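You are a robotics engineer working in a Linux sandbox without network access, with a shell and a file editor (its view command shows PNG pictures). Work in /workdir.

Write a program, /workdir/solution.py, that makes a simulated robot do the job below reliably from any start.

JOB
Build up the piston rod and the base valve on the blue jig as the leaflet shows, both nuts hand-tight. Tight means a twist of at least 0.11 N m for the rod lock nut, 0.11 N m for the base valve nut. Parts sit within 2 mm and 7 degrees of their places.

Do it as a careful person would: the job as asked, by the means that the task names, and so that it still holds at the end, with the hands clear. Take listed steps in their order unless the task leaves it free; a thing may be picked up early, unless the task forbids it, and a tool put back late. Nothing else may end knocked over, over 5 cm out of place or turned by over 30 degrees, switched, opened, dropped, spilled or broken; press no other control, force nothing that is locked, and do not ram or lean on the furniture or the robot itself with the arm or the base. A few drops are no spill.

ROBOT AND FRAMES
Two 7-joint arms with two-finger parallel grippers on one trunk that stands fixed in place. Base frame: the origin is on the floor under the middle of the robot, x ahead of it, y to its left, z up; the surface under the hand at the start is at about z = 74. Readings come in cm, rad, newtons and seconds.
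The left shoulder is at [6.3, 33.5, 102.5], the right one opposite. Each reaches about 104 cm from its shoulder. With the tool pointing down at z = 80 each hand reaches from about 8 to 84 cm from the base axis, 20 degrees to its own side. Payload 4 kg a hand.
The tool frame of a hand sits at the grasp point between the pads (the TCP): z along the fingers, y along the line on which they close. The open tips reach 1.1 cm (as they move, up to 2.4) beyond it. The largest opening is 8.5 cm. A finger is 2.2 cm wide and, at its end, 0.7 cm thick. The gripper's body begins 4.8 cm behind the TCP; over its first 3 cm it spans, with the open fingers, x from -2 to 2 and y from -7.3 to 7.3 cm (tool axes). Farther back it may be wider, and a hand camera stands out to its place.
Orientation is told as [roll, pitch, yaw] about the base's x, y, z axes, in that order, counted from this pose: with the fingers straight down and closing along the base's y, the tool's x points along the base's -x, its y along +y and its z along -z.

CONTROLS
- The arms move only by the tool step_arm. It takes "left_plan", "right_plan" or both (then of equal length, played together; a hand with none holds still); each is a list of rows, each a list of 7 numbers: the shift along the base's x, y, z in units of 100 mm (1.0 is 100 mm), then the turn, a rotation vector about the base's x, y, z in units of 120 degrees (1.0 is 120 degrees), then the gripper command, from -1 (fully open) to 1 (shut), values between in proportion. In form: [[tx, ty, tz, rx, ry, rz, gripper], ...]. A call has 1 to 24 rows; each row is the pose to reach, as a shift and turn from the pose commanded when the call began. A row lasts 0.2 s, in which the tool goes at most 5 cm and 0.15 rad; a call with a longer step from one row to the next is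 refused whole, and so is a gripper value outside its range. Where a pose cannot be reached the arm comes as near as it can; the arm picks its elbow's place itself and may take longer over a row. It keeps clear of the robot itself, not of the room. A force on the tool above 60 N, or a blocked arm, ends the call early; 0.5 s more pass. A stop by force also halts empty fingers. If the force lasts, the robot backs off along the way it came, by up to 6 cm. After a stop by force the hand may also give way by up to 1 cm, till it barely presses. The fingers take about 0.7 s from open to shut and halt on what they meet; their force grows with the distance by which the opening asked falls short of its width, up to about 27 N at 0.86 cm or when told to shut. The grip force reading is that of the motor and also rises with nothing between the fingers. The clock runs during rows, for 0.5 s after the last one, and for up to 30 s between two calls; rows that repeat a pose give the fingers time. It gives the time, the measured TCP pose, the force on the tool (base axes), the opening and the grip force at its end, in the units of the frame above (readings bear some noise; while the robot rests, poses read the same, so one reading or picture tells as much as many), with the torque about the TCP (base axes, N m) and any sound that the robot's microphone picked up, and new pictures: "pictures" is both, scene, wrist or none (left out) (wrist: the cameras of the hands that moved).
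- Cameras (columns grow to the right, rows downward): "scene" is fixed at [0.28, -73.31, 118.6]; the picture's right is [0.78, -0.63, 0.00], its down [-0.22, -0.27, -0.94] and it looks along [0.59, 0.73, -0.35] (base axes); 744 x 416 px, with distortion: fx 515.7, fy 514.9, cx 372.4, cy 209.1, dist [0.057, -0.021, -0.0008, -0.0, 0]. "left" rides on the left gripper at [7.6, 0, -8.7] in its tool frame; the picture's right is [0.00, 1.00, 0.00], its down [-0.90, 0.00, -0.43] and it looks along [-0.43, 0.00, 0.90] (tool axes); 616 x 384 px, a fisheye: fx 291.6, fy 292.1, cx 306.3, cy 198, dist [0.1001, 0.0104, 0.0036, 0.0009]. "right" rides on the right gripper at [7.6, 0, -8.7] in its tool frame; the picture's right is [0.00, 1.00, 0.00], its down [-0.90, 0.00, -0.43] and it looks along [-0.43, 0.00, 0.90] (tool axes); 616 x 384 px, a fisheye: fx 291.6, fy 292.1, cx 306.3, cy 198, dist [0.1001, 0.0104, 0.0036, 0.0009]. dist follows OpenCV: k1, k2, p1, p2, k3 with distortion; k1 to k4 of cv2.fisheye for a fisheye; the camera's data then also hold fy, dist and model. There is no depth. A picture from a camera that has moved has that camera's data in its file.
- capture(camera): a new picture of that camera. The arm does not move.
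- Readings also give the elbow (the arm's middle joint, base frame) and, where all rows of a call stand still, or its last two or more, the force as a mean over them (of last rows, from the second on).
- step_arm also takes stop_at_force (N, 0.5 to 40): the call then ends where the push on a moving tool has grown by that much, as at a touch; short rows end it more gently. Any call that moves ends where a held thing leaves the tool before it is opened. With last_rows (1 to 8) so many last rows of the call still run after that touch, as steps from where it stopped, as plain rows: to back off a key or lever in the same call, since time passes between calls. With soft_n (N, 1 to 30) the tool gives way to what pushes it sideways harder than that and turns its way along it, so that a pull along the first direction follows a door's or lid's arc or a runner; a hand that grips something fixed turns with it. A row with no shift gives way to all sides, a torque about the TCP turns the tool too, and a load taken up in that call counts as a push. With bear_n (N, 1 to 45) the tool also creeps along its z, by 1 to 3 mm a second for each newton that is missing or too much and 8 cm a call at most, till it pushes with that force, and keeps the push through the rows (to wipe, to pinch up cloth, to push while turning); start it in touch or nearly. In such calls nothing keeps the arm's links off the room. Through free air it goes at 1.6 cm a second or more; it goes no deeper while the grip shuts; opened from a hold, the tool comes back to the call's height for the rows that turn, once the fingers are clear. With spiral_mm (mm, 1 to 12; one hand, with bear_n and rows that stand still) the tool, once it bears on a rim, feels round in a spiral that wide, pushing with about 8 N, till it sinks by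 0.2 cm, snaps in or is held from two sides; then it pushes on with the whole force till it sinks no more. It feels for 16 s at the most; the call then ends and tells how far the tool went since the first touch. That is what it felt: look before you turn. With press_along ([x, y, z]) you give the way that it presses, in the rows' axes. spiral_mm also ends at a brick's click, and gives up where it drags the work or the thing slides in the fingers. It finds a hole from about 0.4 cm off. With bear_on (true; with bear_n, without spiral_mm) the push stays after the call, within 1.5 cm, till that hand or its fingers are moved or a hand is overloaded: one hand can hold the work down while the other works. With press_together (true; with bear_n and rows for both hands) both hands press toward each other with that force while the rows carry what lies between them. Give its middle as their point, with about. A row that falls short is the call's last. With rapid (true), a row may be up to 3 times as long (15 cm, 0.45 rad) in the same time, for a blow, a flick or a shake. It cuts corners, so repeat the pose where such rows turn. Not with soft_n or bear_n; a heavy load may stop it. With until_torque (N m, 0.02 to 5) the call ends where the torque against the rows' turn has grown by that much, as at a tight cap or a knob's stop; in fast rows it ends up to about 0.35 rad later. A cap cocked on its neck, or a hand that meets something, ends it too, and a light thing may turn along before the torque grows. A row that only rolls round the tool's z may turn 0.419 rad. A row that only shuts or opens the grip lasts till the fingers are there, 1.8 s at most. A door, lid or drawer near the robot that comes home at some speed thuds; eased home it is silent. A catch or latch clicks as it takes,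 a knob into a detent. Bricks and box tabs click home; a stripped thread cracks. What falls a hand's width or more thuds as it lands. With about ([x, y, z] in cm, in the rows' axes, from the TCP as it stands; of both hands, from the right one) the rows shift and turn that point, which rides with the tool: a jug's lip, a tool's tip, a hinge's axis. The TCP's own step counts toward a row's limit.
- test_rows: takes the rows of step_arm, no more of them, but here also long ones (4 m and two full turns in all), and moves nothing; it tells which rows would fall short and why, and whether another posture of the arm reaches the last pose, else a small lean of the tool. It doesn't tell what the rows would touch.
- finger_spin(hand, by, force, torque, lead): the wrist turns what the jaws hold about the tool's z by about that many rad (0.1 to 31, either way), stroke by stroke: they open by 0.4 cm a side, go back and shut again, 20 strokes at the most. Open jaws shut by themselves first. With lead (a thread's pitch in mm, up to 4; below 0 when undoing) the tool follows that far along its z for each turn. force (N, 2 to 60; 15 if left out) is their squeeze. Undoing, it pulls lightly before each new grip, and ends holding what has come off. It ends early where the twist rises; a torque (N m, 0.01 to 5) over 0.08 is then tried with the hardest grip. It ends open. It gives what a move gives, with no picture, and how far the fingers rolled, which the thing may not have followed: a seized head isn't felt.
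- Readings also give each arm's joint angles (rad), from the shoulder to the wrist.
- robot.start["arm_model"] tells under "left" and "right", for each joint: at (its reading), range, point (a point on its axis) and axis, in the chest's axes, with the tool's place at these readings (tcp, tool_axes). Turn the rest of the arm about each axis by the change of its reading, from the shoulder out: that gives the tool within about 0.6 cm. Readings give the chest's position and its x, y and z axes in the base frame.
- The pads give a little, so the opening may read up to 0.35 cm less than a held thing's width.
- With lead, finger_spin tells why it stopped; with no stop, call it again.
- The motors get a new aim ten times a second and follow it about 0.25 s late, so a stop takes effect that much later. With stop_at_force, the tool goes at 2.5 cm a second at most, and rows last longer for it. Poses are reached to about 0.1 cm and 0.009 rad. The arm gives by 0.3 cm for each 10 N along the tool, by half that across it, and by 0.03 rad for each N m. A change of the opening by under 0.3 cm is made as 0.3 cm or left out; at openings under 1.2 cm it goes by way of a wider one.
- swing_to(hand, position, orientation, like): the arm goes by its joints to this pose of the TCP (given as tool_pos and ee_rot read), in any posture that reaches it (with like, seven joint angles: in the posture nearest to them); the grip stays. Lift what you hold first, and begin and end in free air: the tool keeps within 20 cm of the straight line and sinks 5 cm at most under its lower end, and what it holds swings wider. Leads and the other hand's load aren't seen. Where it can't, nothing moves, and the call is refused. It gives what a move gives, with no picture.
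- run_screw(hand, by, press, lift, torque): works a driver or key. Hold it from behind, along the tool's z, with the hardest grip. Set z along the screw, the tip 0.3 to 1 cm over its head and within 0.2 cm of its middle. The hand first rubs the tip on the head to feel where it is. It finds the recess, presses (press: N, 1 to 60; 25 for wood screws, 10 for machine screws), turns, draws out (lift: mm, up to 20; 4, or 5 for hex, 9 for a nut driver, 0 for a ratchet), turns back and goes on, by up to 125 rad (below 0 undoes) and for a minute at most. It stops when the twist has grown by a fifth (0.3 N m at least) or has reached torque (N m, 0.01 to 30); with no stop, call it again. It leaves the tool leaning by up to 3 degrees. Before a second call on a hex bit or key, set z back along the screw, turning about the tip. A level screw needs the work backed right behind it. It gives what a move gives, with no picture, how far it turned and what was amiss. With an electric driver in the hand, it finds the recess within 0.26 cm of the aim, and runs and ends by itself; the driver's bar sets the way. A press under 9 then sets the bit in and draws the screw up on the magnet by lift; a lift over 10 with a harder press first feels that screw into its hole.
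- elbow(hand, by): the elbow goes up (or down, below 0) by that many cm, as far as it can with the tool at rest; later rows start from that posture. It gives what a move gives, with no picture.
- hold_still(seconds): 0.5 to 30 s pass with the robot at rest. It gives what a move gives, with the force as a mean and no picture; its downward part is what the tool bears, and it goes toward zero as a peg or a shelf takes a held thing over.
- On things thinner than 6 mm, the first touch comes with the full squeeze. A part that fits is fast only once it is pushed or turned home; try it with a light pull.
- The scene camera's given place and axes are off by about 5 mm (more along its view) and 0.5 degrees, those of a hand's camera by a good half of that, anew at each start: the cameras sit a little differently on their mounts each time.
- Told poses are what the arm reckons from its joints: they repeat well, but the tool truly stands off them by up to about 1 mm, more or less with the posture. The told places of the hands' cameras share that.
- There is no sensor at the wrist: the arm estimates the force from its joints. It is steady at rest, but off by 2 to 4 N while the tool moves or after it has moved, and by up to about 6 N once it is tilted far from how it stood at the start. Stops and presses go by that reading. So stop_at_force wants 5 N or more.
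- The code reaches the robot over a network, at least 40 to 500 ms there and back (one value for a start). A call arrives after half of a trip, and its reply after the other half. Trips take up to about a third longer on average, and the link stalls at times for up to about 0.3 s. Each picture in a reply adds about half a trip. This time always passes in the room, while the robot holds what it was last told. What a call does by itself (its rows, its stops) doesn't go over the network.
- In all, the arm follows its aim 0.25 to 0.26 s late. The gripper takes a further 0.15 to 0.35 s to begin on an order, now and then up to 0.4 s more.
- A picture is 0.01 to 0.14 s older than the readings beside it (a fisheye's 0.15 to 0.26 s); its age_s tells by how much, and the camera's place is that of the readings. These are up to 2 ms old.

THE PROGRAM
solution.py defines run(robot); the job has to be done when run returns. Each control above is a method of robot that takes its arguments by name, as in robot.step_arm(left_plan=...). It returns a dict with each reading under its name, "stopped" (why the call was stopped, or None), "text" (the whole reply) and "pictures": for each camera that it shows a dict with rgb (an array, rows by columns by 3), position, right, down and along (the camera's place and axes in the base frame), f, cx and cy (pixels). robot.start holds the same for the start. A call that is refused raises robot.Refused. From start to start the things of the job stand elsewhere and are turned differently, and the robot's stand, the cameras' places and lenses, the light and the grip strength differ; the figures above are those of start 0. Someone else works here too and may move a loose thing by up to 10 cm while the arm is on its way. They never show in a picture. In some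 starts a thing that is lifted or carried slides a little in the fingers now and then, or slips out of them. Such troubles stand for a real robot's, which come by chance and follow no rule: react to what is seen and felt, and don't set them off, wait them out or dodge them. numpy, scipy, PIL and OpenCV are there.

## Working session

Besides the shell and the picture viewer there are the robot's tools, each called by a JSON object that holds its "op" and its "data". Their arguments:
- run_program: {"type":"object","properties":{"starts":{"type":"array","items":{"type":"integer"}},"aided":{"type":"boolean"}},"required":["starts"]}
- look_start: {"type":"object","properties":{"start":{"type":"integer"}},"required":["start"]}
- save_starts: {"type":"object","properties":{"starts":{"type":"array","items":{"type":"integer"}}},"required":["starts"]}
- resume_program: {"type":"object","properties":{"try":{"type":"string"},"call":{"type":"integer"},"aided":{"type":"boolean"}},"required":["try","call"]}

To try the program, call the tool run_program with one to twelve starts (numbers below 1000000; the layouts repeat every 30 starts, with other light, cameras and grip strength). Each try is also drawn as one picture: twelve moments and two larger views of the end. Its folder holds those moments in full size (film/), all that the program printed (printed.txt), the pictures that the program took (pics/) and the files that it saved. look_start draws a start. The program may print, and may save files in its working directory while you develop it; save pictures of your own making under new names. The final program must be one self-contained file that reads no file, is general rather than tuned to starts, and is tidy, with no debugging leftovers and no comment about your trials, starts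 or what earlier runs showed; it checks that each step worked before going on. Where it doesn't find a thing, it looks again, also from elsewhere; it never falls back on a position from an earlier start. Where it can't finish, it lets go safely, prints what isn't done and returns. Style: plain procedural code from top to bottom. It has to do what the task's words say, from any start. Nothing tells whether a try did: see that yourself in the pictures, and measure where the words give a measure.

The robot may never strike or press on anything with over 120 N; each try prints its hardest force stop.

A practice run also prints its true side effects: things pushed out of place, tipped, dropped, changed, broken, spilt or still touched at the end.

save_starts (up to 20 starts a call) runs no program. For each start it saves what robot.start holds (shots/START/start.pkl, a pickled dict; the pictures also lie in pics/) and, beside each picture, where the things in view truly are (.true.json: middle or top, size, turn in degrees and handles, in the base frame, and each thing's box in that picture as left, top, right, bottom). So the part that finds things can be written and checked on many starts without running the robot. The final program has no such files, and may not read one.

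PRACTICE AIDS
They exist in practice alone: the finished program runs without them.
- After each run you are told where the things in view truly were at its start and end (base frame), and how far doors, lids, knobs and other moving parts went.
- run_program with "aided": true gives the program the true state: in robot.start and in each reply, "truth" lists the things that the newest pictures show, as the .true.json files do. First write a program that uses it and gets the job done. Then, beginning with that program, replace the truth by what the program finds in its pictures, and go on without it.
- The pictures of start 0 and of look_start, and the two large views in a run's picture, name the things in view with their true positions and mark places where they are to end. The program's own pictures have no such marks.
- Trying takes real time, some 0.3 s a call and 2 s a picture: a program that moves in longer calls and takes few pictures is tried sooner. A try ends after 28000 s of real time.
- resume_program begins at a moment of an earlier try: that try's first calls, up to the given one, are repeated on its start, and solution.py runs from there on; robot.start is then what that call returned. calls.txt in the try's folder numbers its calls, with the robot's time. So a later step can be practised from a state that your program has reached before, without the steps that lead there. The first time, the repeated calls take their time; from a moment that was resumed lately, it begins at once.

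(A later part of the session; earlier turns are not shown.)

{"op": "run_program", "data": {"starts": [420,421,422,423,424,425,426,427,428,429], "aided": false}}

```text
start 420: the program ran to its end; ended at 1619 s after 837 calls; force stops 0; side effects: none; picture: runs/044_start420/film.png
truly, at the start (base frame, cm): foam buffer middle [70.5, 10.7, 75.3], turned 53.0 degrees; striker cap middle [56.3, 27.4, 74.5], turned 1.0 degrees; rod seal middle [47.4, 29.1, 74.4], turned 149.0 degrees; guide bush middle [49.7, 15.7, 75.0], turned -166.0 degrees; rebound bumper middle [48.7, 0.0, 74.5], turned 120.0 degrees; top-out spring middle [73.3, -8.8, 75.3], turned -150.0 degrees; spring collar middle [74.1, 19.4, 74.4], turned 91.0 degrees; stop plate middle [65.6, -28.8, 76.1], turned -86.0 degrees; small valve disc middle [64.9, -17.6, 76.0], turned -86.0 degrees; large valve disc middle [70.5, -17.3, 76.0], turned -86.0 degrees; banded piston middle [51.7, -25.6, 74.7], turned -132.0 degrees; large valve disc middle [70.8, -22.9, 76.0], turned -86.0 degrees; small valve disc middle [65.3, -23.2, 76.0], turned -86.0 degrees; spacer sleeve middle [55.2, -15.2, 74.5], turned 101.0 degrees; valve body middle [43.4, -32.6, 74.5], turned -36.0 degrees; large valve disc middle [71.2, -28.4, 76.0], turned -86.0 degrees
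truly, at the end (base frame, cm): foam buffer middle [60.0, 7.6, 79.5], turned 45.0 degrees; striker cap middle [60.0, 7.5, 81.3], turned -61.0 degrees; rod seal middle [60.0, 7.5, 82.2], turned 75.0 degrees; guide bush middle [60.0, 7.6, 83.7], turned 141.0 degrees; rebound bumper middle [60.1, 7.5, 85.2], turned 150.0 degrees; top-out spring middle [60.1, 7.5, 86.9], turned -126.0 degrees; spring collar middle [60.0, 7.5, 88.6], turned 71.0 degrees; stop plate middle [60.0, 7.5, 89.9], turned -60.0 degrees; small valve disc middle [60.0, 7.5, 90.3], turned -44.0 degrees; large valve disc middle [60.1, 7.5, 90.6], turned -75.0 degrees; banded piston middle [60.0, 7.5, 91.4], turned -141.0 degrees; large valve disc middle [60.0, -2.5, 79.6], turned -76.0 degrees; spacer sleeve middle [60.1, 7.5, 93.2], turned 116.0 degrees; valve body middle [60.0, -2.5, 78.9], turned 17.0 degrees; large valve disc middle [60.0, 7.5, 92.3], turned -67.0 degrees; cone spring middle [60.1, -2.4, 80.3], turned -49.0 degrees
All parts are fitted and both nuts are tight.

start 421: the program ran to its end; ended at 2105 s after 965 calls; force stops 0; side effects: none; picture: runs/044_start421/film.png
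truly, at the start (base frame, cm): foam buffer middle [53.7, 16.3, 75.3], turned -178.0 degrees; striker cap middle [69.1, 5.4, 74.5], turned -122.0 degrees; rod seal middle [46.0, -0.7, 74.4], turned 19.0 degrees; guide bush middle [45.7, 23.2, 75.0], turned 108.0 degrees; rebound bumper middle [36.4, -4.3, 74.5], turned -50.0 degrees; top-out spring middle [84.2, 12.0, 75.3], turned 169.0 degrees; spring collar middle [76.3, 13.8, 74.4], turned -9.0 degrees; stop plate middle [66.8, -40.1, 76.1], turned -78.0 degrees; small valve disc middle [64.5, -29.1, 76.0], turned -78.0 degrees; large valve disc middle [70.0, -28.0, 76.0], turned -78.0 degrees; banded piston middle [40.1, -32.8, 74.7], turned -122.0 degrees; large valve disc middle [71.1, -33.4, 76.0], turned -78.0 degrees; small valve disc middle [65.6, -34.6, 76.0], turned -78.0 degrees; spacer sleeve middle [55.0, -18.9, 74.5], turned -78.0 degrees; valve body middle [49.6, -17.4, 74.5], turned 163.0 degrees; large valve disc middle [72.3, -38.9, 76.0], turned -78.0 degrees
truly, at the end (base frame, cm): foam buffer middle [65.0, -7.5, 79.5], turned 137.0 degrees; striker cap middle [65.0, -7.5, 81.3], turned -135.0 degrees; rod seal middle [65.0, -7.5, 82.2], turned -2.0 degrees; guide bush middle [65.0, -7.5, 83.7], turned 78.0 degrees; rebound bumper middle [65.0, -7.5, 85.2], turned -76.0 degrees; top-out spring middle [65.0, -7.5, 86.9], turned 164.0 degrees; spring collar middle [65.0, -7.4, 88.6], turned -15.0 degrees; stop plate middle [65.0, -7.5, 89.9], turned -87.0 degrees; large valve disc middle [65.0, -7.5, 90.6], turned -56.0 degrees; banded piston middle [65.1, -7.5, 91.4], turned -93.0 degrees; large valve disc middle [65.1, -7.5, 92.3], turned -56.0 degrees; spacer sleeve middle [65.0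, -7.5, 93.2], turned -119.0 degrees; valve body middle [65.0, -17.5, 78.9], turned 110.0 degrees; large valve disc middle [65.0, -17.5, 79.6], turned -83.0 degrees; cone spring middle [65.0, -17.4, 80.3], turned -145.0 degrees; valve bolt middle [65.0, -17.5, 79.7], turned 148.0 degrees
All parts are fitted and both nuts are tight.

start 422: the program ran to its end; ended at 1630 s after 887 calls; force stops 0; side effects: none; picture: runs/044_start422/film.png
truly, at the start (base frame, cm): foam buffer middle [59.0, 7.9, 75.3], turned -158.0 degrees; striker cap middle [52.0, -0.7, 74.5], turned 99.0 degrees; rod seal middle [73.5, 13.7, 74.4], turned 48.0 degrees; guide bush middle [50.5, 16.6, 75.0], turned -27.0 degrees; rebound bumper middle [57.9, 13.5, 74.5], turned 106.0 degrees; top-out spring middle [92.8, 8.1, 75.3], turned -95.0 degrees; spring collar middle [74.1, -7.8, 74.4], turned -157.0 degrees; stop plate middle [70.6, -34.4, 76.1], turned -80.0 degrees; small valve disc middle [68.6, -23.4, 76.0], turned -80.0 degrees; large valve disc middle [74.1, -22.4, 76.0], turned -80.0 degrees; banded piston middle [67.4, -44.7, 74.7], turned -58.0 degrees; large valve disc middle [75.1, -27.9, 76.0], turned -80.0 degrees; small valve disc middle [69.6, -28.9, 76.0], turned -80.0 degrees; spacer sleeve middle [56.3, -33.3, 74.5], turned 12.0 degrees; valve body middle [59.7, -21.8, 74.5], turned 66.0 degrees; large valve disc middle [76.1, -33.4, 76.0], turned -80.0 degrees
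truly, at the end (base frame, cm): foam buffer middle [65.0, -2.5, 79.5], turned -132.0 degrees; striker cap middle [65.0, -2.5, 81.3], turned 104.0 degrees; rod seal middle [65.0, -2.5, 82.2], turned 41.0 degrees; guide bush middle [65.0, -2.5, 83.7], turned -76.0 degrees; rebound bumper middle [65.0, -2.4, 85.2], turned 115.0 degrees; top-out spring middle [65.0, -2.4, 86.9], turned -97.0 degrees; spring collar middle [65.0, -2.5, 88.6], turned -176.0 degrees; stop plate middle [65.0, -2.5, 89.9], turned -60.0 degrees; banded piston middle [65.0, -2.5, 91.4], turned -16.0 degrees; valve body middle [65.0, -12.5, 78.9], turned 39.0 degrees; large valve disc middle [65.0, -12.5, 79.6], turned -65.0 degrees; cone spring middle [65.1, -12.5, 80.3], turned -152.0 degrees; valve bolt middle [65.0, -12.5, 79.7], turned 145.0 degrees; rod lock nut middle [65.0, -2.5, 94.3], turned -127.0 degrees; base valve nut middle [65.0, -12.5, 81.4], turned 0.0 degrees
All parts are fitted and both nuts are tight.

start 423: the program ran to its end; ended at 2129 s after 953 calls; force stops 0; side effects: none; picture: runs/044_start423/film.png
truly, at the start (base frame, cm): foam buffer middle [85.7, 29.5, 75.3], turned -110.0 degrees; striker cap middle [71.4, 14.8, 74.5], turned 173.0 degrees; rod seal middle [48.1, -7.6, 74.4], turned 124.0 degrees; guide bush middle [32.5, 3.0, 75.0], turned -125.0 degrees; rebound bumper middle [54.6, 11.9, 74.5], turned 8.0 degrees; top-out spring middle [81.9, 21.2, 75.3], turned -145.0 degrees; spring collar middle [58.8, 21.7, 74.4], turned -142.0 degrees; stop plate middle [61.1, -38.2, 76.1], turned -114.0 degrees; small valve disc middle [65.7, -28.0, 76.0], turned -114.0 degrees; large valve disc middle [70.8, -30.2, 76.0],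 turned -114.0 degrees; banded piston middle [50.6, -22.0, 74.7], turned -35.0 degrees; large valve disc middle [68.5, -35.4, 76.0], turned -114.0 degrees; small valve disc middle [63.4, -33.1, 76.0], turned -114.0 degrees; spacer sleeve middle [33.5, -26.1, 74.5], turned -108.0 degrees; valve body middle [68.9, -17.7, 74.5], turned -177.0 degrees; large valve disc middle [66.3, -40.5, 76.0], turned -114.0 degrees
truly, at the end (base frame, cm): foam buffer middle [60.0, -2.5, 79.5], turned -131.0 degrees; striker cap middle [60.0, -2.5, 81.3], turned 167.0 degrees; rod seal middle [60.0, -2.5, 82.2], turned 88.0 degrees; guide bush middle [60.0, -2.5, 83.7], turned -105.0 degrees; rebound bumper middle [60.0, -2.5, 85.2], turned -2.0 degrees; top-out spring middle [59.9, -2.4, 86.9], turned -165.0 degrees; spring collar middle [60.0, -2.4, 88.6], turned 178.0 degrees; stop plate middle [60.0, -2.5, 89.9], turned -8.0 degrees; large valve disc middle [60.0, -2.5, 92.3], turned -100.0 degrees; banded piston middle [60.1, -2.5, 91.4], turned -15.0 degrees; small valve disc middle [60.1, -2.5, 92.6], turned -71.0 degrees; spacer sleeve middle [60.1, -2.5, 93.2], turned -73.0 degrees; valve body middle [60.0, -12.5, 78.9], turned -160.0 degrees; large valve disc middle [60.0, -12.5, 79.6], turned -111.0 degrees; cone spring middle [60.0, -12.5, 80.3], turned 48.0 degrees; valve bolt middle [60.0, -12.5, 79.7], turned 147.0 degrees
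All parts are fitted and both nuts are tight.

start 424: the program ran to its end; ended at 1478 s after 826 calls; force stops 0; side effects: none; picture: runs/044_start424/film.png
truly, at the start (base frame, cm): foam buffer middle [63.3, 37.9, 75.3], turned 13.0 degrees; striker cap middle [64.7, 30.7, 74.5], turned -54.0 degrees; rod seal middle [55.7, 38.1, 74.4], turned -154.0 degrees; guide bush middle [67.3, 50.0, 75.0], turned -91.0 degrees; rebound bumper middle [73.4, 28.7, 74.5], turned -15.0 degrees; top-out spring middle [73.6, 10.0, 75.3], turned 48.0 degrees; spring collar middle [48.8, 26.1, 74.4], turned -55.0 degrees; stop plate middle [63.3, -18.8, 76.1], turned -95.0 degrees; small valve disc middle [64.2, -7.6, 76.0], turned -95.0 degrees; large valve disc middle [69.8, -8.1, 76.0], turned -95.0 degrees; banded piston middle [48.8, -1.2, 74.7], turned -87.0 degrees; large valve disc middle [69.3, -13.7, 76.0], turned -95.0 degrees; small valve disc middle [63.8, -13.2, 76.0], turned -95.0 degrees; spacer sleeve middle [41.7, -6.6, 74.5], turned 176.0 degrees; valve body middle [66.2, -0.7, 74.5], turned 180.0 degrees; large valve disc middle [68.9, -19.3, 76.0], turned -95.0 degrees
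truly, at the end (base frame, cm): foam buffer middle [60.0, 17.5, 79.5], turned -4.0 degrees; striker cap middle [60.0, 17.5, 81.3], turned -70.0 degrees; rod seal middle [60.0, 17.5, 82.2], turned -139.0 degrees; guide bush middle [60.0, 17.5, 83.7], turned -129.0 degrees; rebound bumper middle [60.0, 17.4, 85.2], turned -35.0 degrees; top-out spring middle [60.0, 17.4, 86.9], turned 56.0 degrees; spring collar middle [60.0, 17.5, 88.6], turned -65.0 degrees; large valve disc middle [60.0, 7.5, 79.6], turned -80.0 degrees; valve body middle [60.0, 7.5, 78.9], turned 124.0 degrees; cone spring middle [60.0, 7.5, 80.3], turned -141.0 degrees; valve bolt middle [60.0, 7.5, 79.7], turned -155.0 degrees; base valve nut middle [60.0, 7.5, 81.4], turned 52.0 degrees
All parts are fitted and both nuts are tight.

start 425: the program ran to its end; ended at 1675 s after 837 calls; force stops 0; side effects: none; picture: runs/044_start425/film.png
truly, at the start (base frame, cm): foam buffer middle [69.0, 29.2, 75.3], turned 107.0 degrees; striker cap middle [50.5, 25.4, 74.5], turned -90.0 degrees; rod seal middle [54.6, 6.7, 74.4], turned 84.0 degrees; guide bush middle [52.5, 12.9, 75.0], turned -8.0 degrees; rebound bumper middle [75.4, 10.7, 74.5], turned 80.0 degrees; top-out spring middle [40.0, 1.8, 75.3], turned 19.0 degrees; spring collar middle [71.1, -3.5, 74.4], turned -79.0 degrees; stop plate middle [58.0, -39.5, 76.1], turned -85.0 degrees; small valve disc middle [56.9, -28.3, 76.0], turned -85.0 degrees; large valve disc middle [62.5, -27.8, 76.0], turned -85.0 degrees; banded piston middle [69.3, 7.3, 74.7], turned -124.0 degrees; large valve disc middle [63.0, -33.4, 76.0], turned -85.0 degrees; small valve disc middle [57.4, -33.9, 76.0], turned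 -85.0 degrees; spacer sleeve middle [71.9, -20.1, 74.5], turned 94.0 degrees; valve body middle [45.9, -43.1, 74.5], turned -97.0 degrees; large valve disc middle [63.5, -39.0, 76.0], turned -85.0 degrees
truly, at the end (base frame, cm): foam buffer middle [60.0, -2.5, 79.5], turned 74.0 degrees; striker cap middle [60.0, -2.5, 81.3], turned -106.0 degrees; rod seal middle [60.0, -2.5, 82.2], turned 78.0 degrees; guide bush middle [60.0, -2.5, 83.7], turned -16.0 degrees; rebound bumper middle [60.0, -2.5, 85.2], turned 91.0 degrees; top-out spring middle [60.0, -2.6, 86.9], turned 42.0 degrees; spring collar middle [60.0, -2.5, 88.6], turned -132.0 degrees; stop plate middle [60.0, -2.5, 89.9], turned -74.0 degrees; banded piston middle [60.0, -2.5, 91.4], turned -135.0 degrees; large valve disc middle [60.0, -12.5, 79.6], turned -103.0 degrees; small valve disc middle [60.1, -2.5, 92.6], turned -16.0 degrees; spacer sleeve middle [60.1, -2.5, 93.2], turned 104.0 degrees; valve body middle [60.0, -12.5, 78.9], turned -42.0 degrees; large valve disc middle [60.1, -2.5, 92.3], turned -75.0 degrees; cone spring middle [59.9, -12.6, 80.3], turned -104.0 degrees; valve bolt middle [60.0, -12.5, 79.7], turned 149.0 degrees
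All parts are fitted and both nuts are tight.

start 426: the program ran to its end; ended at 1685 s after 822 calls; force stops 0; side effects: none; picture: runs/044_start426/film.png
truly, at the start (base frame, cm): foam buffer middle [78.9, 34.3, 75.3], turned 145.0 degrees; striker cap middle [53.9, -10.1, 74.5], turned -159.0 degrees; rod seal middle [45.5, 22.4, 74.4], turned -123.0 degrees; guide bush middle [74.8, 1.8, 75.0], turned 63.0 degrees; rebound bumper middle [39.9, -4.6, 74.5], turned 81.0 degrees; top-out spring middle [86.4, 33.8, 75.3], turned 170.0 degrees; spring collar middle [47.9, 3.5, 74.4], turned 18.0 degrees; stop plate middle [68.7, -37.6, 76.1], turned -73.0 degrees; small valve disc middle [65.4, -26.9, 76.0], turned -73.0 degrees; large valve disc middle [70.8, -25.2, 76.0], turned -73.0 degrees; banded piston middle [40.4, -25.7, 74.7], turned -40.0 degrees; large valve disc middle [72.4, -30.6, 76.0], turned -73.0 degrees; small valve disc middle [67.0, -32.2, 76.0], turned -73.0 degrees; spacer sleeve middle [50.2, -35.2, 74.5], turned -152.0 degrees; valve body middle [74.3, -6.8, 74.5], turned -38.0 degrees; large valve disc middle [74.0, -36.0, 76.0], turned -73.0 degrees
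truly, at the end (base frame, cm): foam buffer middle [65.0, 2.5, 79.5], turned 103.0 degrees; striker cap middle [65.0, 2.5, 81.3], turned -149.0 degrees; rod seal middle [65.0, 2.5, 82.2], turned -140.0 degrees; guide bush middle [65.0, 2.5, 83.7], turned 14.0 degrees; rebound bumper middle [65.0, 2.6, 85.2], turned 60.0 degrees; top-out spring middle [65.0, 2.6, 86.9], turned 136.0 degrees; spring collar middle [65.0, 2.6, 88.6], turned -14.0 degrees; stop plate middle [65.0, 2.5, 89.9], turned -55.0 degrees; banded piston middle [65.0, 2.6, 91.4], turned -13.0 degrees; large valve disc middle [65.0, 2.5, 92.3], turned -45.0 degrees; spacer sleeve middle [65.0, 2.6, 93.2], turned -124.0 degrees; valve body middle [65.0, -7.5, 78.9], turned -56.0 degrees; large valve disc middle [65.0, -7.5, 79.6], turned -99.0 degrees; cone spring middle [65.0, -7.5, 80.3], turned -41.0 degrees; valve bolt middle [65.0, -7.5, 79.7], turned -155.0 degrees; rod lock nut middle [65.0, 2.5, 94.3], turned 50.0 degrees
All parts are fitted and both nuts are tight.

start 427: the program ran to its end; ended at 1680 s after 862 calls; force stops 0; side effects: none; picture: runs/044_start427/film.png
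truly, at the start (base frame, cm): foam buffer middle [91.5, 22.7, 75.3], turned -88.0 degrees; striker cap middle [42.0, 28.0, 74.5], turned -118.0 degrees; rod seal middle [68.9, 21.6, 74.4], turned -42.0 degrees; guide bush middle [71.4, 11.4, 75.0], turned -139.0 degrees; rebound bumper middle [49.6, -7.8, 74.5], turned -139.0 degrees; top-out spring middle [71.3, -8.0, 75.3], turned 160.0 degrees; spring collar middle [46.5, 6.2, 74.4], turned -79.0 degrees; stop plate middle [56.0, -30.8, 76.1], turned -88.0 degrees; small valve disc middle [55.6, -19.6, 76.0], turned -88.0 degrees; large valve disc middle [61.2, -19.4, 76.0], turned -88.0 degrees; banded piston middle [49.4, 21.3, 74.7], turned 73.0 degrees; large valve disc middle [61.4, -25.0, 76.0], turned -88.0 degrees; small valve disc middle [55.8, -25.2, 76.0], turned -88.0 degrees; spacer sleeve middle [39.3, -3.2, 74.5], turned 141.0 degrees; valve body middle [72.4, -33.1, 74.5], turned -34.0 degrees; large valve disc middle [61.6, -30.6, 76.0], turned -88.0 degrees
truly, at the end (base frame, cm): foam buffer middle [60.0, 7.5, 79.5], turned -99.0 degrees; striker cap middle [60.0, 7.5, 81.3], turned -139.0 degrees; rod seal middle [60.0, 7.5, 82.2], turned -63.0 degrees; guide bush middle [60.0, 7.4, 83.7], turned -149.0 degrees; rebound bumper middle [60.0, 7.5, 85.2], turned -132.0 degrees; top-out spring middle [60.0, 7.4, 86.9], turned 163.0 degrees; spring collar middle [60.0, 7.5, 88.6], turned -66.0 degrees; stop plate middle [60.0, 7.5, 89.9], turned -89.0 degrees; large valve disc middle [60.0, -2.5, 79.6], turned -47.0 degrees; banded piston middle [59.9, 7.5, 91.4], turned 59.0 degrees; large valve disc middle [59.9, 7.5, 92.3], turned -65.0 degrees; spacer sleeve middle [60.0, 7.4, 93.2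], turned 120.0 degrees; valve body middle [60.0, -2.5, 78.9], turned -9.0 degrees; cone spring middle [60.1, -2.4, 80.3], turned 69.0 degrees; valve bolt middle [60.0, -2.5, 79.7], turned 146.0 degrees; rod lock nut middle [60.0, 7.5, 94.3], turned -13.0 degrees
All parts are fitted and both nuts are tight.

start 428: the program ran to its end; ended at 1814 s after 900 calls; force stops 0; side effects: none; picture: runs/044_start428/film.png
truly, at the start (base frame, cm): foam buffer middle [74.6, 27.7, 75.3], turned 84.0 degrees; striker cap middle [43.7, -4.6, 74.5], turned -76.0 degrees; rod seal middle [51.4, 13.8, 74.4], turned -6.0 degrees; guide bush middle [72.3, 34.7, 75.0], turned -90.0 degrees; rebound bumper middle [47.3, -11.3, 74.5], turned 69.0 degrees; top-out spring middle [68.5, 6.5, 75.3], turned -89.0 degrees; spring collar middle [40.0, 23.8, 74.4], turned 35.0 degrees; stop plate middle [67.6, -36.3, 76.1], turned -85.0 degrees; small valve disc middle [66.7, -25.1, 76.0], turned -85.0 degrees; large valve disc middle [72.3, -24.6, 76.0], turned -85.0 degrees; banded piston middle [47.4, 5.4, 74.7], turned -83.0 degrees; large valve disc middle [72.7, -30.2, 76.0], turned -85.0 degrees; small valve disc middle [67.2, -30.7, 76.0], turned -85.0 degrees; spacer sleeve middle [69.2, -10.2, 74.5], turned 129.0 degrees; valve body middle [72.3, -1.8, 74.5], turned 131.0 degrees; large valve disc middle [73.2, -35.8, 76.0], turned -85.0 degrees
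truly, at the end (base frame, cm): foam buffer middle [60.0, -2.4, 79.5], turned 15.0 degrees; striker cap middle [60.0, -2.4, 81.3], turned -87.0 degrees; rod seal middle [60.0, -2.5, 82.2], turned -24.0 degrees; guide bush middle [60.0, -2.4, 83.7], turned -120.0 degrees; rebound bumper middle [60.0, -2.4, 85.2], turned 88.0 degrees; top-out spring middle [60.0, -2.4, 86.9], turned 9.0 degrees; spring collar middle [60.0, -2.5, 88.6], turned 6.0 degrees; stop plate middle [60.0, -2.5, 89.9], turned -65.0 degrees; small valve disc middle [60.0, -2.5, 90.3], turned -48.0 degrees; large valve disc middle [60.0, -2.5, 90.6], turned -57.0 degrees; banded piston middle [60.0, -2.5, 91.4], turned -44.0 degrees; large valve disc middle [60.1, -2.5, 92.3], turned -53.0 degrees; spacer sleeve middle [60.0, -2.5, 93.2], turned 120.0 degrees; valve body middle [60.0, -12.5, 78.9], turned -167.0 degrees; large valve disc middle [60.0, -12.5, 79.6], turned -110.0 degrees; cone spring middle [59.9, -12.5, 80.3], turned 8.0 degrees
All parts are fitted and both nuts are tight.

start 429: the program ran to its end; ended at 1550 s after 813 calls; force stops 0; side effects: none; picture: runs/044_start429/film.png
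truly, at the start (base frame, cm): foam buffer middle [54.3, 14.9, 75.3], turned -133.0 degrees; striker cap middle [72.2, 4.4, 74.5], turned -10.0 degrees; rod seal middle [77.4, 24.3, 74.4], turned 67.0 degrees; guide bush middle [86.6, 31.1, 75.0], turned 40.0 degrees; rebound bumper middle [71.5, 17.5, 74.5], turned 18.0 degrees; top-out spring middle [57.6, 7.3, 75.3], turned -45.0 degrees; spring collar middle [55.3, 0.9, 74.4], turned -163.0 degrees; stop plate middle [63.5, -28.9, 76.1], turned -105.0 degrees; small valve disc middle [66.5, -18.1, 76.0], turned -105.0 degrees; large valve disc middle [71.9, -19.6, 76.0], turned -105.0 degrees; banded piston middle [56.7, -23.8, 74.7], turned 10.0 degrees; large valve disc middle [70.4, -25.0, 76.0], turned -105.0 degrees; small valve disc middle [65.0, -23.5, 76.0], turned -105.0 degrees; spacer sleeve middle [76.4, -9.3, 74.5], turned -82.0 degrees; valve body middle [61.7, -40.5, 74.5], turned 163.0 degrees; large valve disc middle [68.9, -30.4, 76.0], turned -105.0 degrees
truly, at the end (base frame, cm): foam buffer middle [65.0, 2.5, 79.5], turned -138.0 degrees; striker cap middle [65.0, 2.5, 81.3], turned -23.0 degrees; rod seal middle [65.0, 2.5, 82.2], turned 46.0 degrees; guide bush middle [65.0, 2.5, 83.7], turned 13.0 degrees; rebound bumper middle [65.0, 2.5, 85.2], turned -2.0 degrees; top-out spring middle [65.0, 2.5, 86.9], turned -74.0 degrees; spring collar middle [65.0, 2.5, 88.6], turned -164.0 degrees; stop plate middle [65.0, 2.5, 89.9], turned -74.0 degrees; large valve disc middle [65.0, -7.5, 79.6], turned -55.0 degrees; banded piston middle [65.0, 2.5, 91.4], turned 59.0 degrees; large valve disc middle [65.0, 2.5, 92.3], turned -69.0 degrees; spacer sleeve middle [65.0, 2.5, 93.2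], turned -75.0 degrees; valve body middle [65.0, -7.5, 78.9], turned -163.0 degrees; cone spring middle [65.0, -7.5, 80.3], turned -136.0 degrees; valve bolt middle [65.0, -7.5, 79.7], turned 85.0 degrees; rod lock nut middle [65.0, 2.5, 94.3], turned 101.0 degrees
All parts are fitted and both nuts are tight.
```

{"op": "run_program", "data": {"starts": [430,431,432,433,434,435,436,437,438,439], "aided": false}}

```text
start 430: the program ran to its end; ended at 1459 s after 824 calls; force stops 0; side effects: none; picture: runs/045_start430/film.png
truly, at the start (base frame, cm): foam buffer middle [56.7, 29.3, 75.3], turned -176.0 degrees; striker cap middle [61.9, 19.1, 74.5], turned 59.0 degrees; rod seal middle [68.1, 33.2, 74.4], turned -70.0 degrees; guide bush middle [76.7, 43.0, 75.0], turned 56.0 degrees; rebound bumper middle [51.8, 1.7, 74.5], turned -126.0 degrees; top-out spring middle [56.2, 18.7, 75.3], turned 177.0 degrees; spring collar middle [73.9, 6.1, 74.4], turned -29.0 degrees; stop plate middle [71.2, -31.6, 76.1], turned -86.0 degrees; small valve disc middle [70.5, -20.4, 76.0], turned -86.0 degrees; large valve disc middle [76.1, -20.0, 76.0], turned -86.0 degrees; banded piston middle [53.2, 13.0, 74.7], turned 159.0 degrees; large valve disc middle [76.5, -25.6, 76.0], turned -86.0 degrees; small valve disc middle [70.9, -26.0, 76.0], turned -86.0 degrees; spacer sleeve middle [48.8, 7.4, 74.5], turned 104.0 degrees; valve body middle [55.2, -13.7, 74.5], turned 102.0 degrees; large valve disc middle [76.8, -31.2, 76.0], turned -86.0 degrees
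truly, at the end (base frame, cm): foam buffer middle [65.0, 7.5, 79.5], turned 148.0 degrees; striker cap middle [64.9, 7.5, 81.3], turned 54.0 degrees; rod seal middle [65.0, 7.5, 82.2], turned -93.0 degrees; guide bush middle [65.0, 7.5, 83.7], turned 25.0 degrees; rebound bumper middle [65.0, 7.5, 85.2], turned -135.0 degrees; top-out spring middle [65.1, 7.6, 86.9], turned 158.0 degrees; spring collar middle [65.0, 7.5, 88.6], turned -77.0 degrees; stop plate middle [65.0, 7.5, 89.9], turned -70.0 degrees; banded piston middle [65.0, 7.6, 91.4], turned 149.0 degrees; large valve disc middle [65.0, -2.5, 79.6], turned -60.0 degrees; small valve disc middle [65.0, 7.5, 92.6], turned -68.0 degrees; spacer sleeve middle [65.0, 7.5, 93.2], turned 97.0 degrees; valve body middle [65.0, -2.5, 78.9], turned 75.0 degrees; large valve disc middle [65.0, 7.6, 92.3], turned -75.0 degrees; cone spring middle [65.0, -2.5, 80.3], turned 40.0 degrees; valve bolt middle [65.0, -2.5, 79.7], turned -35.0 degrees
All parts are fitted and both nuts are tight.

start 431: the program ran to its end; ended at 2488 s after 1146 calls; force stops 0; side effects: none; picture: runs/045_start431/film.png
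truly, at the start (base frame, cm): foam buffer middle [72.7, 39.1, 75.3], turned -139.0 degrees; striker cap middle [61.5, 20.0, 74.5], turned -8.0 degrees; rod seal middle [82.0, 34.5, 74.4], turned 42.0 degrees; guide bush middle [50.6, 22.1, 75.0], turned -120.0 degrees; rebound bumper middle [75.3, 22.4, 74.5], turned -3.0 degrees; top-out spring middle [75.5, 47.7, 75.3], turned -173.0 degrees; spring collar middle [55.4, -2.5, 74.4], turned -59.0 degrees; stop plate middle [67.8, -28.5, 76.1], turned -98.0 degrees; small valve disc middle [69.4, -17.4, 76.0], turned -98.0 degrees; large valve disc middle [75.0, -18.2, 76.0], turned -98.0 degrees; banded piston middle [58.2, -10.5, 74.7], turned 34.0 degrees; large valve disc middle [74.2, -23.7, 76.0], turned -98.0 degrees; small valve disc middle [68.6, -22.9, 76.0], turned -98.0 degrees; spacer sleeve middle [82.8, -9.7, 74.5], turned 17.0 degrees; valve body middle [53.4, -20.8, 74.5], turned -162.0 degrees; large valve disc middle [73.4, -29.3, 76.0], turned -98.0 degrees
truly, at the end (base frame, cm): 
Not fitted: base valve nut

start 432: the program ran to its end; ended at 2487 s after 1063 calls; force stops 0; side effects: none; picture: runs/045_start432/film.png
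truly, at the start (base frame, cm): foam buffer middle [48.4, 11.4, 75.3], turned -83.0 degrees; striker cap middle [40.3, 36.4, 74.5], turned -41.0 degrees; rod seal middle [86.5, 26.0, 74.4], turned 112.0 degrees; guide bush middle [59.4, 17.3, 75.0], turned 170.0 degrees; rebound bumper middle [88.9, 18.6, 74.5], turned 33.0 degrees; top-out spring middle [53.8, 3.6, 75.3], turned 147.0 degrees; spring collar middle [67.2, 26.0, 74.4], turned 19.0 degrees; stop plate middle [63.4, -23.3, 76.1], turned -111.0 degrees; small valve disc middle [67.4, -12.9, 76.0], turned -111.0 degrees; large valve disc middle [72.7, -14.9, 76.0], turned -111.0 degrees; banded piston middle [50.0, -5.9, 74.7], turned 140.0 degrees; large valve disc middle [70.6, -20.1, 76.0], turned -111.0 degrees; small valve disc middle [65.4, -18.1, 76.0], turned -111.0 degrees; spacer sleeve middle [46.9, 3.3, 74.5], turned 3.0 degrees; valve body middle [70.9, -4.3, 74.5], turned -62.0 degrees; large valve disc middle [68.6, -25.3, 76.0], turned -111.0 degrees
truly, at the end (base frame, cm): foam buffer middle [60.0, 7.6, 79.5], turned -96.0 degrees; striker cap middle [60.0, 7.5, 81.3], turned -64.0 degrees; rod seal middle [60.0, 7.6, 82.2], turned 93.0 degrees; guide bush middle [60.0, 7.6, 83.7], turned -168.0 degrees; rebound bumper middle [60.0, 7.5, 85.2], turned 14.0 degrees; top-out spring middle [60.0, 7.6, 86.9], turned -174.0 degrees; spring collar middle [60.0, 7.5, 88.6], turned 20.0 degrees; stop plate middle [60.0, 7.5, 89.9], turned -64.0 degrees; large valve disc middle [60.0, 7.6, 92.3], turned -108.0 degrees; banded piston middle [60.0, 7.6, 91.4], turned 174.0 degrees; large valve disc middle [60.0, -2.5, 79.6], turned -108.0 degrees; spacer sleeve middle [60.0, 7.6, 93.2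], turned -20.0 degrees; valve body middle [60.0, -2.5, 78.9], turned -54.0 degrees; cone spring middle [60.0, -2.5, 80.3], turned 5.0 degrees; valve bolt middle [60.0, -2.5, 79.7], turned 147.0 degrees; rod lock nut middle [60.0, 7.5, 94.3], turned 41.0 degrees
All parts are fitted and both nuts are tight.

start 433: the program ran to its end; ended at 1658 s after 833 calls; force stops 0; side effects: none; picture: runs/045_start433/film.png
truly, at the start (base frame, cm): foam buffer middle [46.5, 26.3, 75.3], turned 47.0 degrees; striker cap middle [67.1, 43.1, 74.5], turned -142.0 degrees; rod seal middle [83.1, 17.0, 74.4], turned 69.0 degrees; guide bush middle [49.0, 12.9, 75.0], turned 176.0 degrees; rebound bumper middle [83.6, 28.8, 74.5], turned -52.0 degrees; top-out spring middle [70.8, 27.8, 75.3], turned 122.0 degrees; spring collar middle [45.9, 32.2, 74.4], turned 137.0 degrees; stop plate middle [63.0, -31.5, 76.1], turned -97.0 degrees; small valve disc middle [64.4, -20.4, 76.0], turned -97.0 degrees; large valve disc middle [70.0, -21.1, 76.0], turned -97.0 degrees; banded piston middle [53.3, -1.2, 74.7], turned -103.0 degrees; large valve disc middle [69.2, -26.7, 76.0], turned -97.0 degrees; small valve disc middle [63.7, -25.9, 76.0], turned -97.0 degrees; spacer sleeve middle [70.5, -0.7, 74.5], turned -62.0 degrees; valve body middle [50.4, -9.5, 74.5], turned 136.0 degrees; large valve disc middle [68.5, -32.2, 76.0], turned -97.0 degrees
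truly, at the end (base frame, cm): foam buffer middle [60.0, 7.6, 79.5], turned 24.0 degrees; striker cap middle [60.0, 7.6, 81.3], turned 178.0 degrees; rod seal middle [60.0, 7.5, 82.2], turned 48.0 degrees; guide bush middle [60.0, 7.6, 83.7], turned 167.0 degrees; rebound bumper middle [60.0, 7.5, 85.2], turned -79.0 degrees; top-out spring middle [60.0, 7.5, 86.9], turned 93.0 degrees; spring collar middle [60.0, 7.5, 88.6], turned 115.0 degrees; stop plate middle [60.0, 7.5, 89.9], turned -63.0 degrees; large valve disc middle [60.0, -2.5, 79.6], turned -60.0 degrees; banded piston middle [60.0, 7.6, 91.4], turned -67.0 degrees; large valve disc middle [60.0, 7.6, 92.3], turned -65.0 degrees; spacer sleeve middle [60.0, 7.6, 93.2], turned -57.0 degrees; valve body middle [60.0, -2.5, 78.9], turned 169.0 degrees; cone spring middle [60.1, -2.4, 80.3], turned 56.0 degrees; valve bolt middle [60.0, -2.5, 79.7], turned -34.0 degrees; base valve nut middle [60.0, -2.5, 81.4], turned 176.0 degrees
All parts are fitted and both nuts are tight.

start 434: the program ran to its end; ended at 1512 s after 835 calls; force stops 0; side effects: none; picture: runs/045_start434/film.png
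truly, at the start (base frame, cm): foam buffer middle [83.3, 0.7, 75.3], turned -161.0 degrees; striker cap middle [36.8, 15.8, 74.5], turned -127.0 degrees; rod seal middle [51.4, -4.0, 74.4], turned 121.0 degrees; guide bush middle [58.2, 11.3, 75.0], turned 13.0 degrees; rebound bumper middle [71.3, 14.9, 74.5], turned 30.0 degrees; top-out spring middle [56.2, -13.9, 75.3], turned 103.0 degrees; spring collar middle [55.7, 5.3, 74.4], turned -39.0 degrees; stop plate middle [66.6, -39.4, 76.1], turned -91.0 degrees; small valve disc middle [66.9, -28.2, 76.0], turned -91.0 degrees; large valve disc middle [72.5, -28.3, 76.0], turned -91.0 degrees; banded piston middle [51.0, -18.8, 74.7], turned -137.0 degrees; large valve disc middle [72.3, -33.9, 76.0], turned -91.0 degrees; small valve disc middle [66.7, -33.8, 76.0], turned -91.0 degrees; spacer sleeve middle [49.4, -13.3, 74.5], turned -135.0 degrees; valve body middle [52.2, -31.6, 74.5], turned 4.0 degrees; large valve disc middle [72.2, -39.5, 76.0], turned -91.0 degrees
truly, at the end (base frame, cm): foam buffer middle [65.0, -2.4, 79.5], turned -105.0 degrees; striker cap middle [65.0, -2.4, 81.3], turned -160.0 degrees; rod seal middle [65.0, -2.5, 82.2], turned 133.0 degrees; guide bush middle [65.0, -2.5, 83.7], turned 13.0 degrees; rebound bumper middle [65.0, -2.5, 85.2], turned 17.0 degrees; top-out spring middle [65.1, -2.5, 86.9], turned 134.0 degrees; spring collar middle [65.0, -2.5, 88.6], turned -46.0 degrees; stop plate middle [65.0, -2.5, 89.9], turned -63.0 degrees; small valve disc middle [65.0, -2.5, 92.6], turned -62.0 degrees; banded piston middle [65.0, -2.5, 91.4], turned -119.0 degrees; large valve disc middle [65.1, -2.5, 92.3], turned -49.0 degrees; spacer sleeve middle [65.1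, -2.5, 93.2], turned -115.0 degrees; valve body middle [65.0, -12.5, 78.9], turned -32.0 degrees; large valve disc middle [65.0, -12.5, 79.6], turned -91.0 degrees; cone spring middle [65.0, -12.5, 80.3], turned -51.0 degrees; valve bolt middle [65.0, -12.5, 79.7], turned 145.0 degrees
All parts are fitted and both nuts are tight.

start 435: the program ran to its end; ended at 1788 s after 884 calls; force stops 0; side effects: none; picture: runs/045_start435/film.png
truly, at the start (base frame, cm): foam buffer middle [51.3, 12.7, 75.3], turned -31.0 degrees; striker cap middle [77.9, 15.1, 74.5], turned 0.0 degrees; rod seal middle [61.1, 16.4, 74.4], turned -126.0 degrees; guide bush middle [77.0, -18.1, 75.0], turned 178.0 degrees; rebound bumper middle [44.6, -11.4, 74.5], turned -38.0 degrees; top-out spring middle [56.9, -11.8, 75.3], turned -83.0 degrees; spring collar middle [83.1, 25.3, 74.4], turned 103.0 degrees; stop plate middle [68.2, -38.9, 76.1], turned -108.0 degrees; small valve disc middle [71.6, -28.2, 76.0], turned -108.0 degrees; large valve disc middle [76.9, -29.9, 76.0], turned -108.0 degrees; banded piston middle [64.9, 2.1, 74.7], turned -87.0 degrees; large valve disc middle [75.2, -35.2, 76.0], turned -108.0 degrees; small valve disc middle [69.9, -33.5, 76.0], turned -108.0 degrees; spacer sleeve middle [59.6, -36.3, 74.5], turned -27.0 degrees; valve body middle [52.4, -21.0, 74.5], turned -90.0 degrees; large valve disc middle [73.5, -40.5, 76.0], turned -108.0 degrees
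truly, at the end (base frame, cm): foam buffer middle [65.0, -7.4, 79.5], turned -65.0 degrees; striker cap middle [65.0, -7.5, 81.3], turned -9.0 degrees; rod seal middle [65.0, -7.5, 82.2], turned -136.0 degrees; guide bush middle [65.0, -7.5, 83.7], turned -177.0 degrees; rebound bumper middle [65.0, -7.5, 85.2], turned -16.0 degrees; top-out spring middle [65.0, -7.6, 86.9], turned -61.0 degrees; spring collar middle [65.0, -7.5, 88.6], turned 81.0 degrees; stop plate middle [65.0, -7.5, 89.9], turned -90.0 degrees; large valve disc middle [65.0, -17.4, 79.6], turned -64.0 degrees; banded piston middle [65.0, -7.5, 91.4], turned -64.0 degrees; valve body middle [65.0, -17.5, 78.9], turned -131.0 degrees; large valve disc middle [65.0, -7.4, 90.6], turned -90.0 degrees; cone spring middle [65.0, -17.4, 80.3], turned 1.0 degrees; valve bolt middle [65.0, -17.5, 79.7], turned -35.0 degrees; rod lock nut middle [65.0, -7.5, 94.3], turned 90.0 degrees; base valve nut middle [65.0, -17.5, 81.4], turned -133.0 degrees
All parts are fitted and both nuts are tight.

start 436: the program ran to its end; ended at 1950 s after 986 calls; force stops 0; side effects: none; picture: runs/045_start436/film.png
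truly, at the start (base frame, cm): foam buffer middle [73.5, 4.1, 75.3], turned 135.0 degrees; striker cap middle [77.8, 26.6, 74.5], turned 165.0 degrees; rod seal middle [52.2, -12.5, 74.4], turned -22.0 degrees; guide bush middle [61.6, 14.2, 75.0], turned -121.0 degrees; rebound bumper middle [77.5, -16.5, 74.5], turned 45.0 degrees; top-out spring middle [43.6, 3.2, 75.3], turned -5.0 degrees; spring collar middle [45.8, -11.5, 74.4], turned 4.0 degrees; stop plate middle [67.3, -41.9, 76.1], turned -90.0 degrees; small valve disc middle [67.3, -30.8, 76.0], turned -90.0 degrees; large valve disc middle [72.9, -30.7, 76.0], turned -90.0 degrees; banded piston middle [72.8, -10.1, 74.7], turned 88.0 degrees; large valve disc middle [72.9, -36.3, 76.0], turned -90.0 degrees; small valve disc middle [67.3, -36.4, 76.0], turned -90.0 degrees; spacer sleeve middle [78.9, -22.8, 74.5], turned 158.0 degrees; valve body middle [44.3, -41.7, 74.5], turned 115.0 degrees; large valve disc middle [72.9, -41.9, 76.0], turned -90.0 degrees
truly, at the end (base frame, cm): foam buffer middle [65.0, -7.4, 79.5], turned 118.0 degrees; striker cap middle [65.0, -7.5, 81.3], turned 142.0 degrees; rod seal middle [65.0, -7.4, 82.2], turned -13.0 degrees; guide bush middle [65.0, -7.5, 83.7], turned -133.0 degrees; rebound bumper middle [65.0, -7.5, 85.2], turned 51.0 degrees; top-out spring middle [64.9, -7.4, 86.9], turned 5.0 degrees; spring collar middle [65.0, -7.5, 88.6], turned 23.0 degrees; stop plate middle [65.0, -7.5, 89.9], turned -68.0 degrees; small valve disc middle [65.0, -7.5, 90.3], turned -61.0 degrees; large valve disc middle [65.1, -7.5, 90.6], turned -56.0 degrees; banded piston middle [65.1, -7.5, 91.4], turned 11.0 degrees; large valve disc middle [65.0, -7.5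, 92.3], turned -56.0 degrees; spacer sleeve middle [65.0, -7.5, 93.2], turned 166.0 degrees; valve body middle [65.0, -17.5, 78.9], turned 170.0 degrees; large valve disc middle [65.1, -17.5, 79.6], turned -84.0 degrees; cone spring middle [65.0, -17.4, 80.3], turned -120.0 degrees
All parts are fitted and both nuts are tight.

start 437: the program ran to its end; ended at 1690 s after 892 calls; force stops 0; side effects: none; picture: runs/045_start437/film.png
truly, at the start (base frame, cm): foam buffer middle [58.1, 20.1, 75.3], turned 65.0 degrees; striker cap middle [55.2, 33.6, 74.5], turned -74.0 degrees; rod seal middle [48.3, 23.1, 74.4], turned -119.0 degrees; guide bush middle [67.8, 16.1, 75.0], turned 12.0 degrees; rebound bumper middle [42.6, 21.2, 74.5], turned -61.0 degrees; top-out spring middle [74.9, 5.9, 75.3], turned 171.0 degrees; spring collar middle [69.0, 32.0, 74.4], turned 71.0 degrees; stop plate middle [67.0, -24.0, 76.1], turned -62.0 degrees; small valve disc middle [61.8, -14.1, 76.0], turned -62.0 degrees; large valve disc middle [66.7, -11.4, 76.0], turned -62.0 degrees; banded piston middle [46.4, 15.6, 74.7], turned 34.0 degrees; large valve disc middle [69.4, -16.4, 76.0], turned -62.0 degrees; small valve disc middle [64.4, -19.0, 76.0], turned -62.0 degrees; spacer sleeve middle [46.2, -24.1, 74.5], turned -33.0 degrees; valve body middle [42.1, -2.1, 74.5], turned -125.0 degrees; large valve disc middle [72.0, -21.3, 76.0], turned -62.0 degrees
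truly, at the end (base frame, cm): foam buffer middle [60.0, 7.5, 79.5], turned 75.0 degrees; striker cap middle [60.0, 7.5, 81.3], turned -64.0 degrees; rod seal middle [60.0, 7.5, 82.2], turned -155.0 degrees; guide bush middle [60.0, 7.5, 83.7], turned 14.0 degrees; rebound bumper middle [60.0, 7.5, 85.2], turned -66.0 degrees; top-out spring middle [60.1, 7.5, 86.9], turned -168.0 degrees; spring collar middle [60.0, 7.5, 88.6], turned 44.0 degrees; stop plate middle [60.0, 7.5, 89.9], turned -56.0 degrees; banded piston middle [60.0, 7.6, 91.4], turned 24.0 degrees; large valve disc middle [60.0, 7.5, 92.3], turned -38.0 degrees; spacer sleeve middle [60.0, 7.6, 93.2], turned -16.0 degrees; valve body middle [60.0, -2.5, 78.9], turned -101.0 degrees; large valve disc middle [60.0, -2.5, 79.6], turned -50.0 degrees; cone spring middle [60.1, -2.5, 80.3], turned -171.0 degrees; valve bolt middle [60.0, -2.5, 79.7], turned -155.0 degrees; rod lock nut middle [60.0, 7.5, 94.3], turned 48.0 degrees
All parts are fitted and both nuts are tight.

start 438: the program ran to its end; ended at 1439 s after 791 calls; force stops 0; side effects: none; picture: runs/045_start438/film.png
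truly, at the start (base frame, cm): foam buffer middle [70.5, 33.5, 75.3], turned -50.0 degrees; striker cap middle [81.4, 9.4, 74.5], turned 88.0 degrees; rod seal middle [61.2, 31.1, 74.4], turned -42.0 degrees; guide bush middle [49.3, 24.7, 75.0], turned 3.0 degrees; rebound bumper middle [60.6, -16.3, 74.5], turned -82.0 degrees; top-out spring middle [93.6, 20.4, 75.3], turned -146.0 degrees; spring collar middle [73.0, 43.5, 74.4], turned -71.0 degrees; stop plate middle [70.7, -30.1, 76.1], turned -93.0 degrees; small valve disc middle [71.3, -19.0, 76.0], turned -93.0 degrees; large valve disc middle [76.8, -19.2, 76.0], turned -93.0 degrees; banded piston middle [72.9, -38.0, 74.7], turned -134.0 degrees; large valve disc middle [76.6, -24.8, 76.0], turned -93.0 degrees; small valve disc middle [71.0, -24.6, 76.0], turned -93.0 degrees; spacer sleeve middle [77.0, -3.6, 74.5], turned -97.0 degrees; valve body middle [79.6, -42.3, 74.5], turned -129.0 degrees; large valve disc middle [76.3, -30.4, 76.0], turned -93.0 degrees
truly, at the end (base frame, cm): foam buffer middle [65.0, 2.6, 79.5], turned -72.0 degrees; striker cap middle [65.0, 2.6, 81.3], turned 105.0 degrees; rod seal middle [65.0, 2.5, 82.2], turned -63.0 degrees; guide bush middle [65.0, 2.5, 83.7], turned -16.0 degrees; rebound bumper middle [65.0, 2.5, 85.2], turned -104.0 degrees; top-out spring middle [65.0, 2.6, 86.9], turned -165.0 degrees; spring collar middle [65.0, 2.5, 88.6], turned -109.0 degrees; stop plate middle [65.0, 2.5, 89.9], turned -60.0 degrees; large valve disc middle [65.0, -7.5, 79.6], turned -62.0 degrees; banded piston middle [65.0, 2.5, 91.4], turned -109.0 degrees; large valve disc middle [65.1, 2.5, 92.3], turned -79.0 degrees; spacer sleeve middle [65.0, 2.5,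 93.2], turned -106.0 degrees; valve body middle [65.0, -7.5, 78.9], turned -103.0 degrees; cone spring middle [65.0, -7.5, 80.3], turned 124.0 degrees; valve bolt middle [65.0, -7.5, 79.7], turned 87.0 degrees; rod lock nut middle [65.0, 2.5, 94.3], turned -56.0 degrees
All parts are fitted and both nuts are tight.

start 439: the program ran to its end; ended at 1651 s after 833 calls; force stops 0; side effects: none; picture: runs/045_start439/film.png
truly, at the start (base frame, cm): foam buffer middle [52.9, 37.2, 75.3], turned -44.0 degrees; striker cap middle [69.3, 32.6, 74.5], turned 176.0 degrees; rod seal middle [57.0, 23.5, 74.4], turned 65.0 degrees; guide bush middle [41.9, 23.0, 75.0], turned -39.0 degrees; rebound bumper middle [50.2, -10.1, 74.5], turned 97.0 degrees; top-out spring middle [41.5, 3.6, 75.3], turned -104.0 degrees; spring collar middle [44.1, 8.4, 74.4], turned 128.0 degrees; stop plate middle [67.5, -27.6, 76.1], turned -91.0 degrees; small valve disc middle [67.7, -16.4, 76.0], turned -91.0 degrees; large valve disc middle [73.3, -16.5, 76.0], turned -91.0 degrees; banded piston middle [51.7, 8.4, 74.7], turned -30.0 degrees; large valve disc middle [73.2, -22.1, 76.0], turned -91.0 degrees; small valve disc middle [67.6, -22.0, 76.0], turned -91.0 degrees; spacer sleeve middle [61.8, -10.7, 74.5], turned -175.0 degrees; valve body middle [32.8, -1.4, 74.5], turned 98.0 degrees; large valve disc middle [73.1, -27.7, 76.0], turned -91.0 degrees
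truly, at the end (base frame, cm): foam buffer middle [60.0, 7.5, 79.5], turned -65.0 degrees; striker cap middle [60.0, 7.5, 81.3], turned 155.0 degrees; rod seal middle [60.0, 7.5, 82.2], turned 24.0 degrees; guide bush middle [60.0, 7.5, 83.7], turned -63.0 degrees; rebound bumper middle [60.0, 7.5, 85.2], turned 146.0 degrees; top-out spring middle [60.0, 7.6, 86.9], turned -145.0 degrees; spring collar middle [60.0, 7.5, 88.6], turned 110.0 degrees; stop plate middle [60.0, 7.5, 89.9], turned -60.0 degrees; large valve disc middle [60.0, 7.6, 92.3], turned -68.0 degrees; banded piston middle [60.0, 7.6, 91.4], turned -51.0 degrees; large valve disc middle [60.0, -2.5, 79.6], turned -64.0 degrees; spacer sleeve middle [60.0, 7.6, 93.2], turned -157.0 degrees; valve body middle [60.0, -2.5, 78.9], turned 35.0 degrees; cone spring middle [59.9, -2.5, 80.3], turned -169.0 degrees; valve bolt middle [60.0, -2.5, 79.7], turned 85.0 degrees; rod lock nut middle [60.0, 7.5, 94.3], turned -154.0 degrees
All parts are fitted and both nuts are tight.
```

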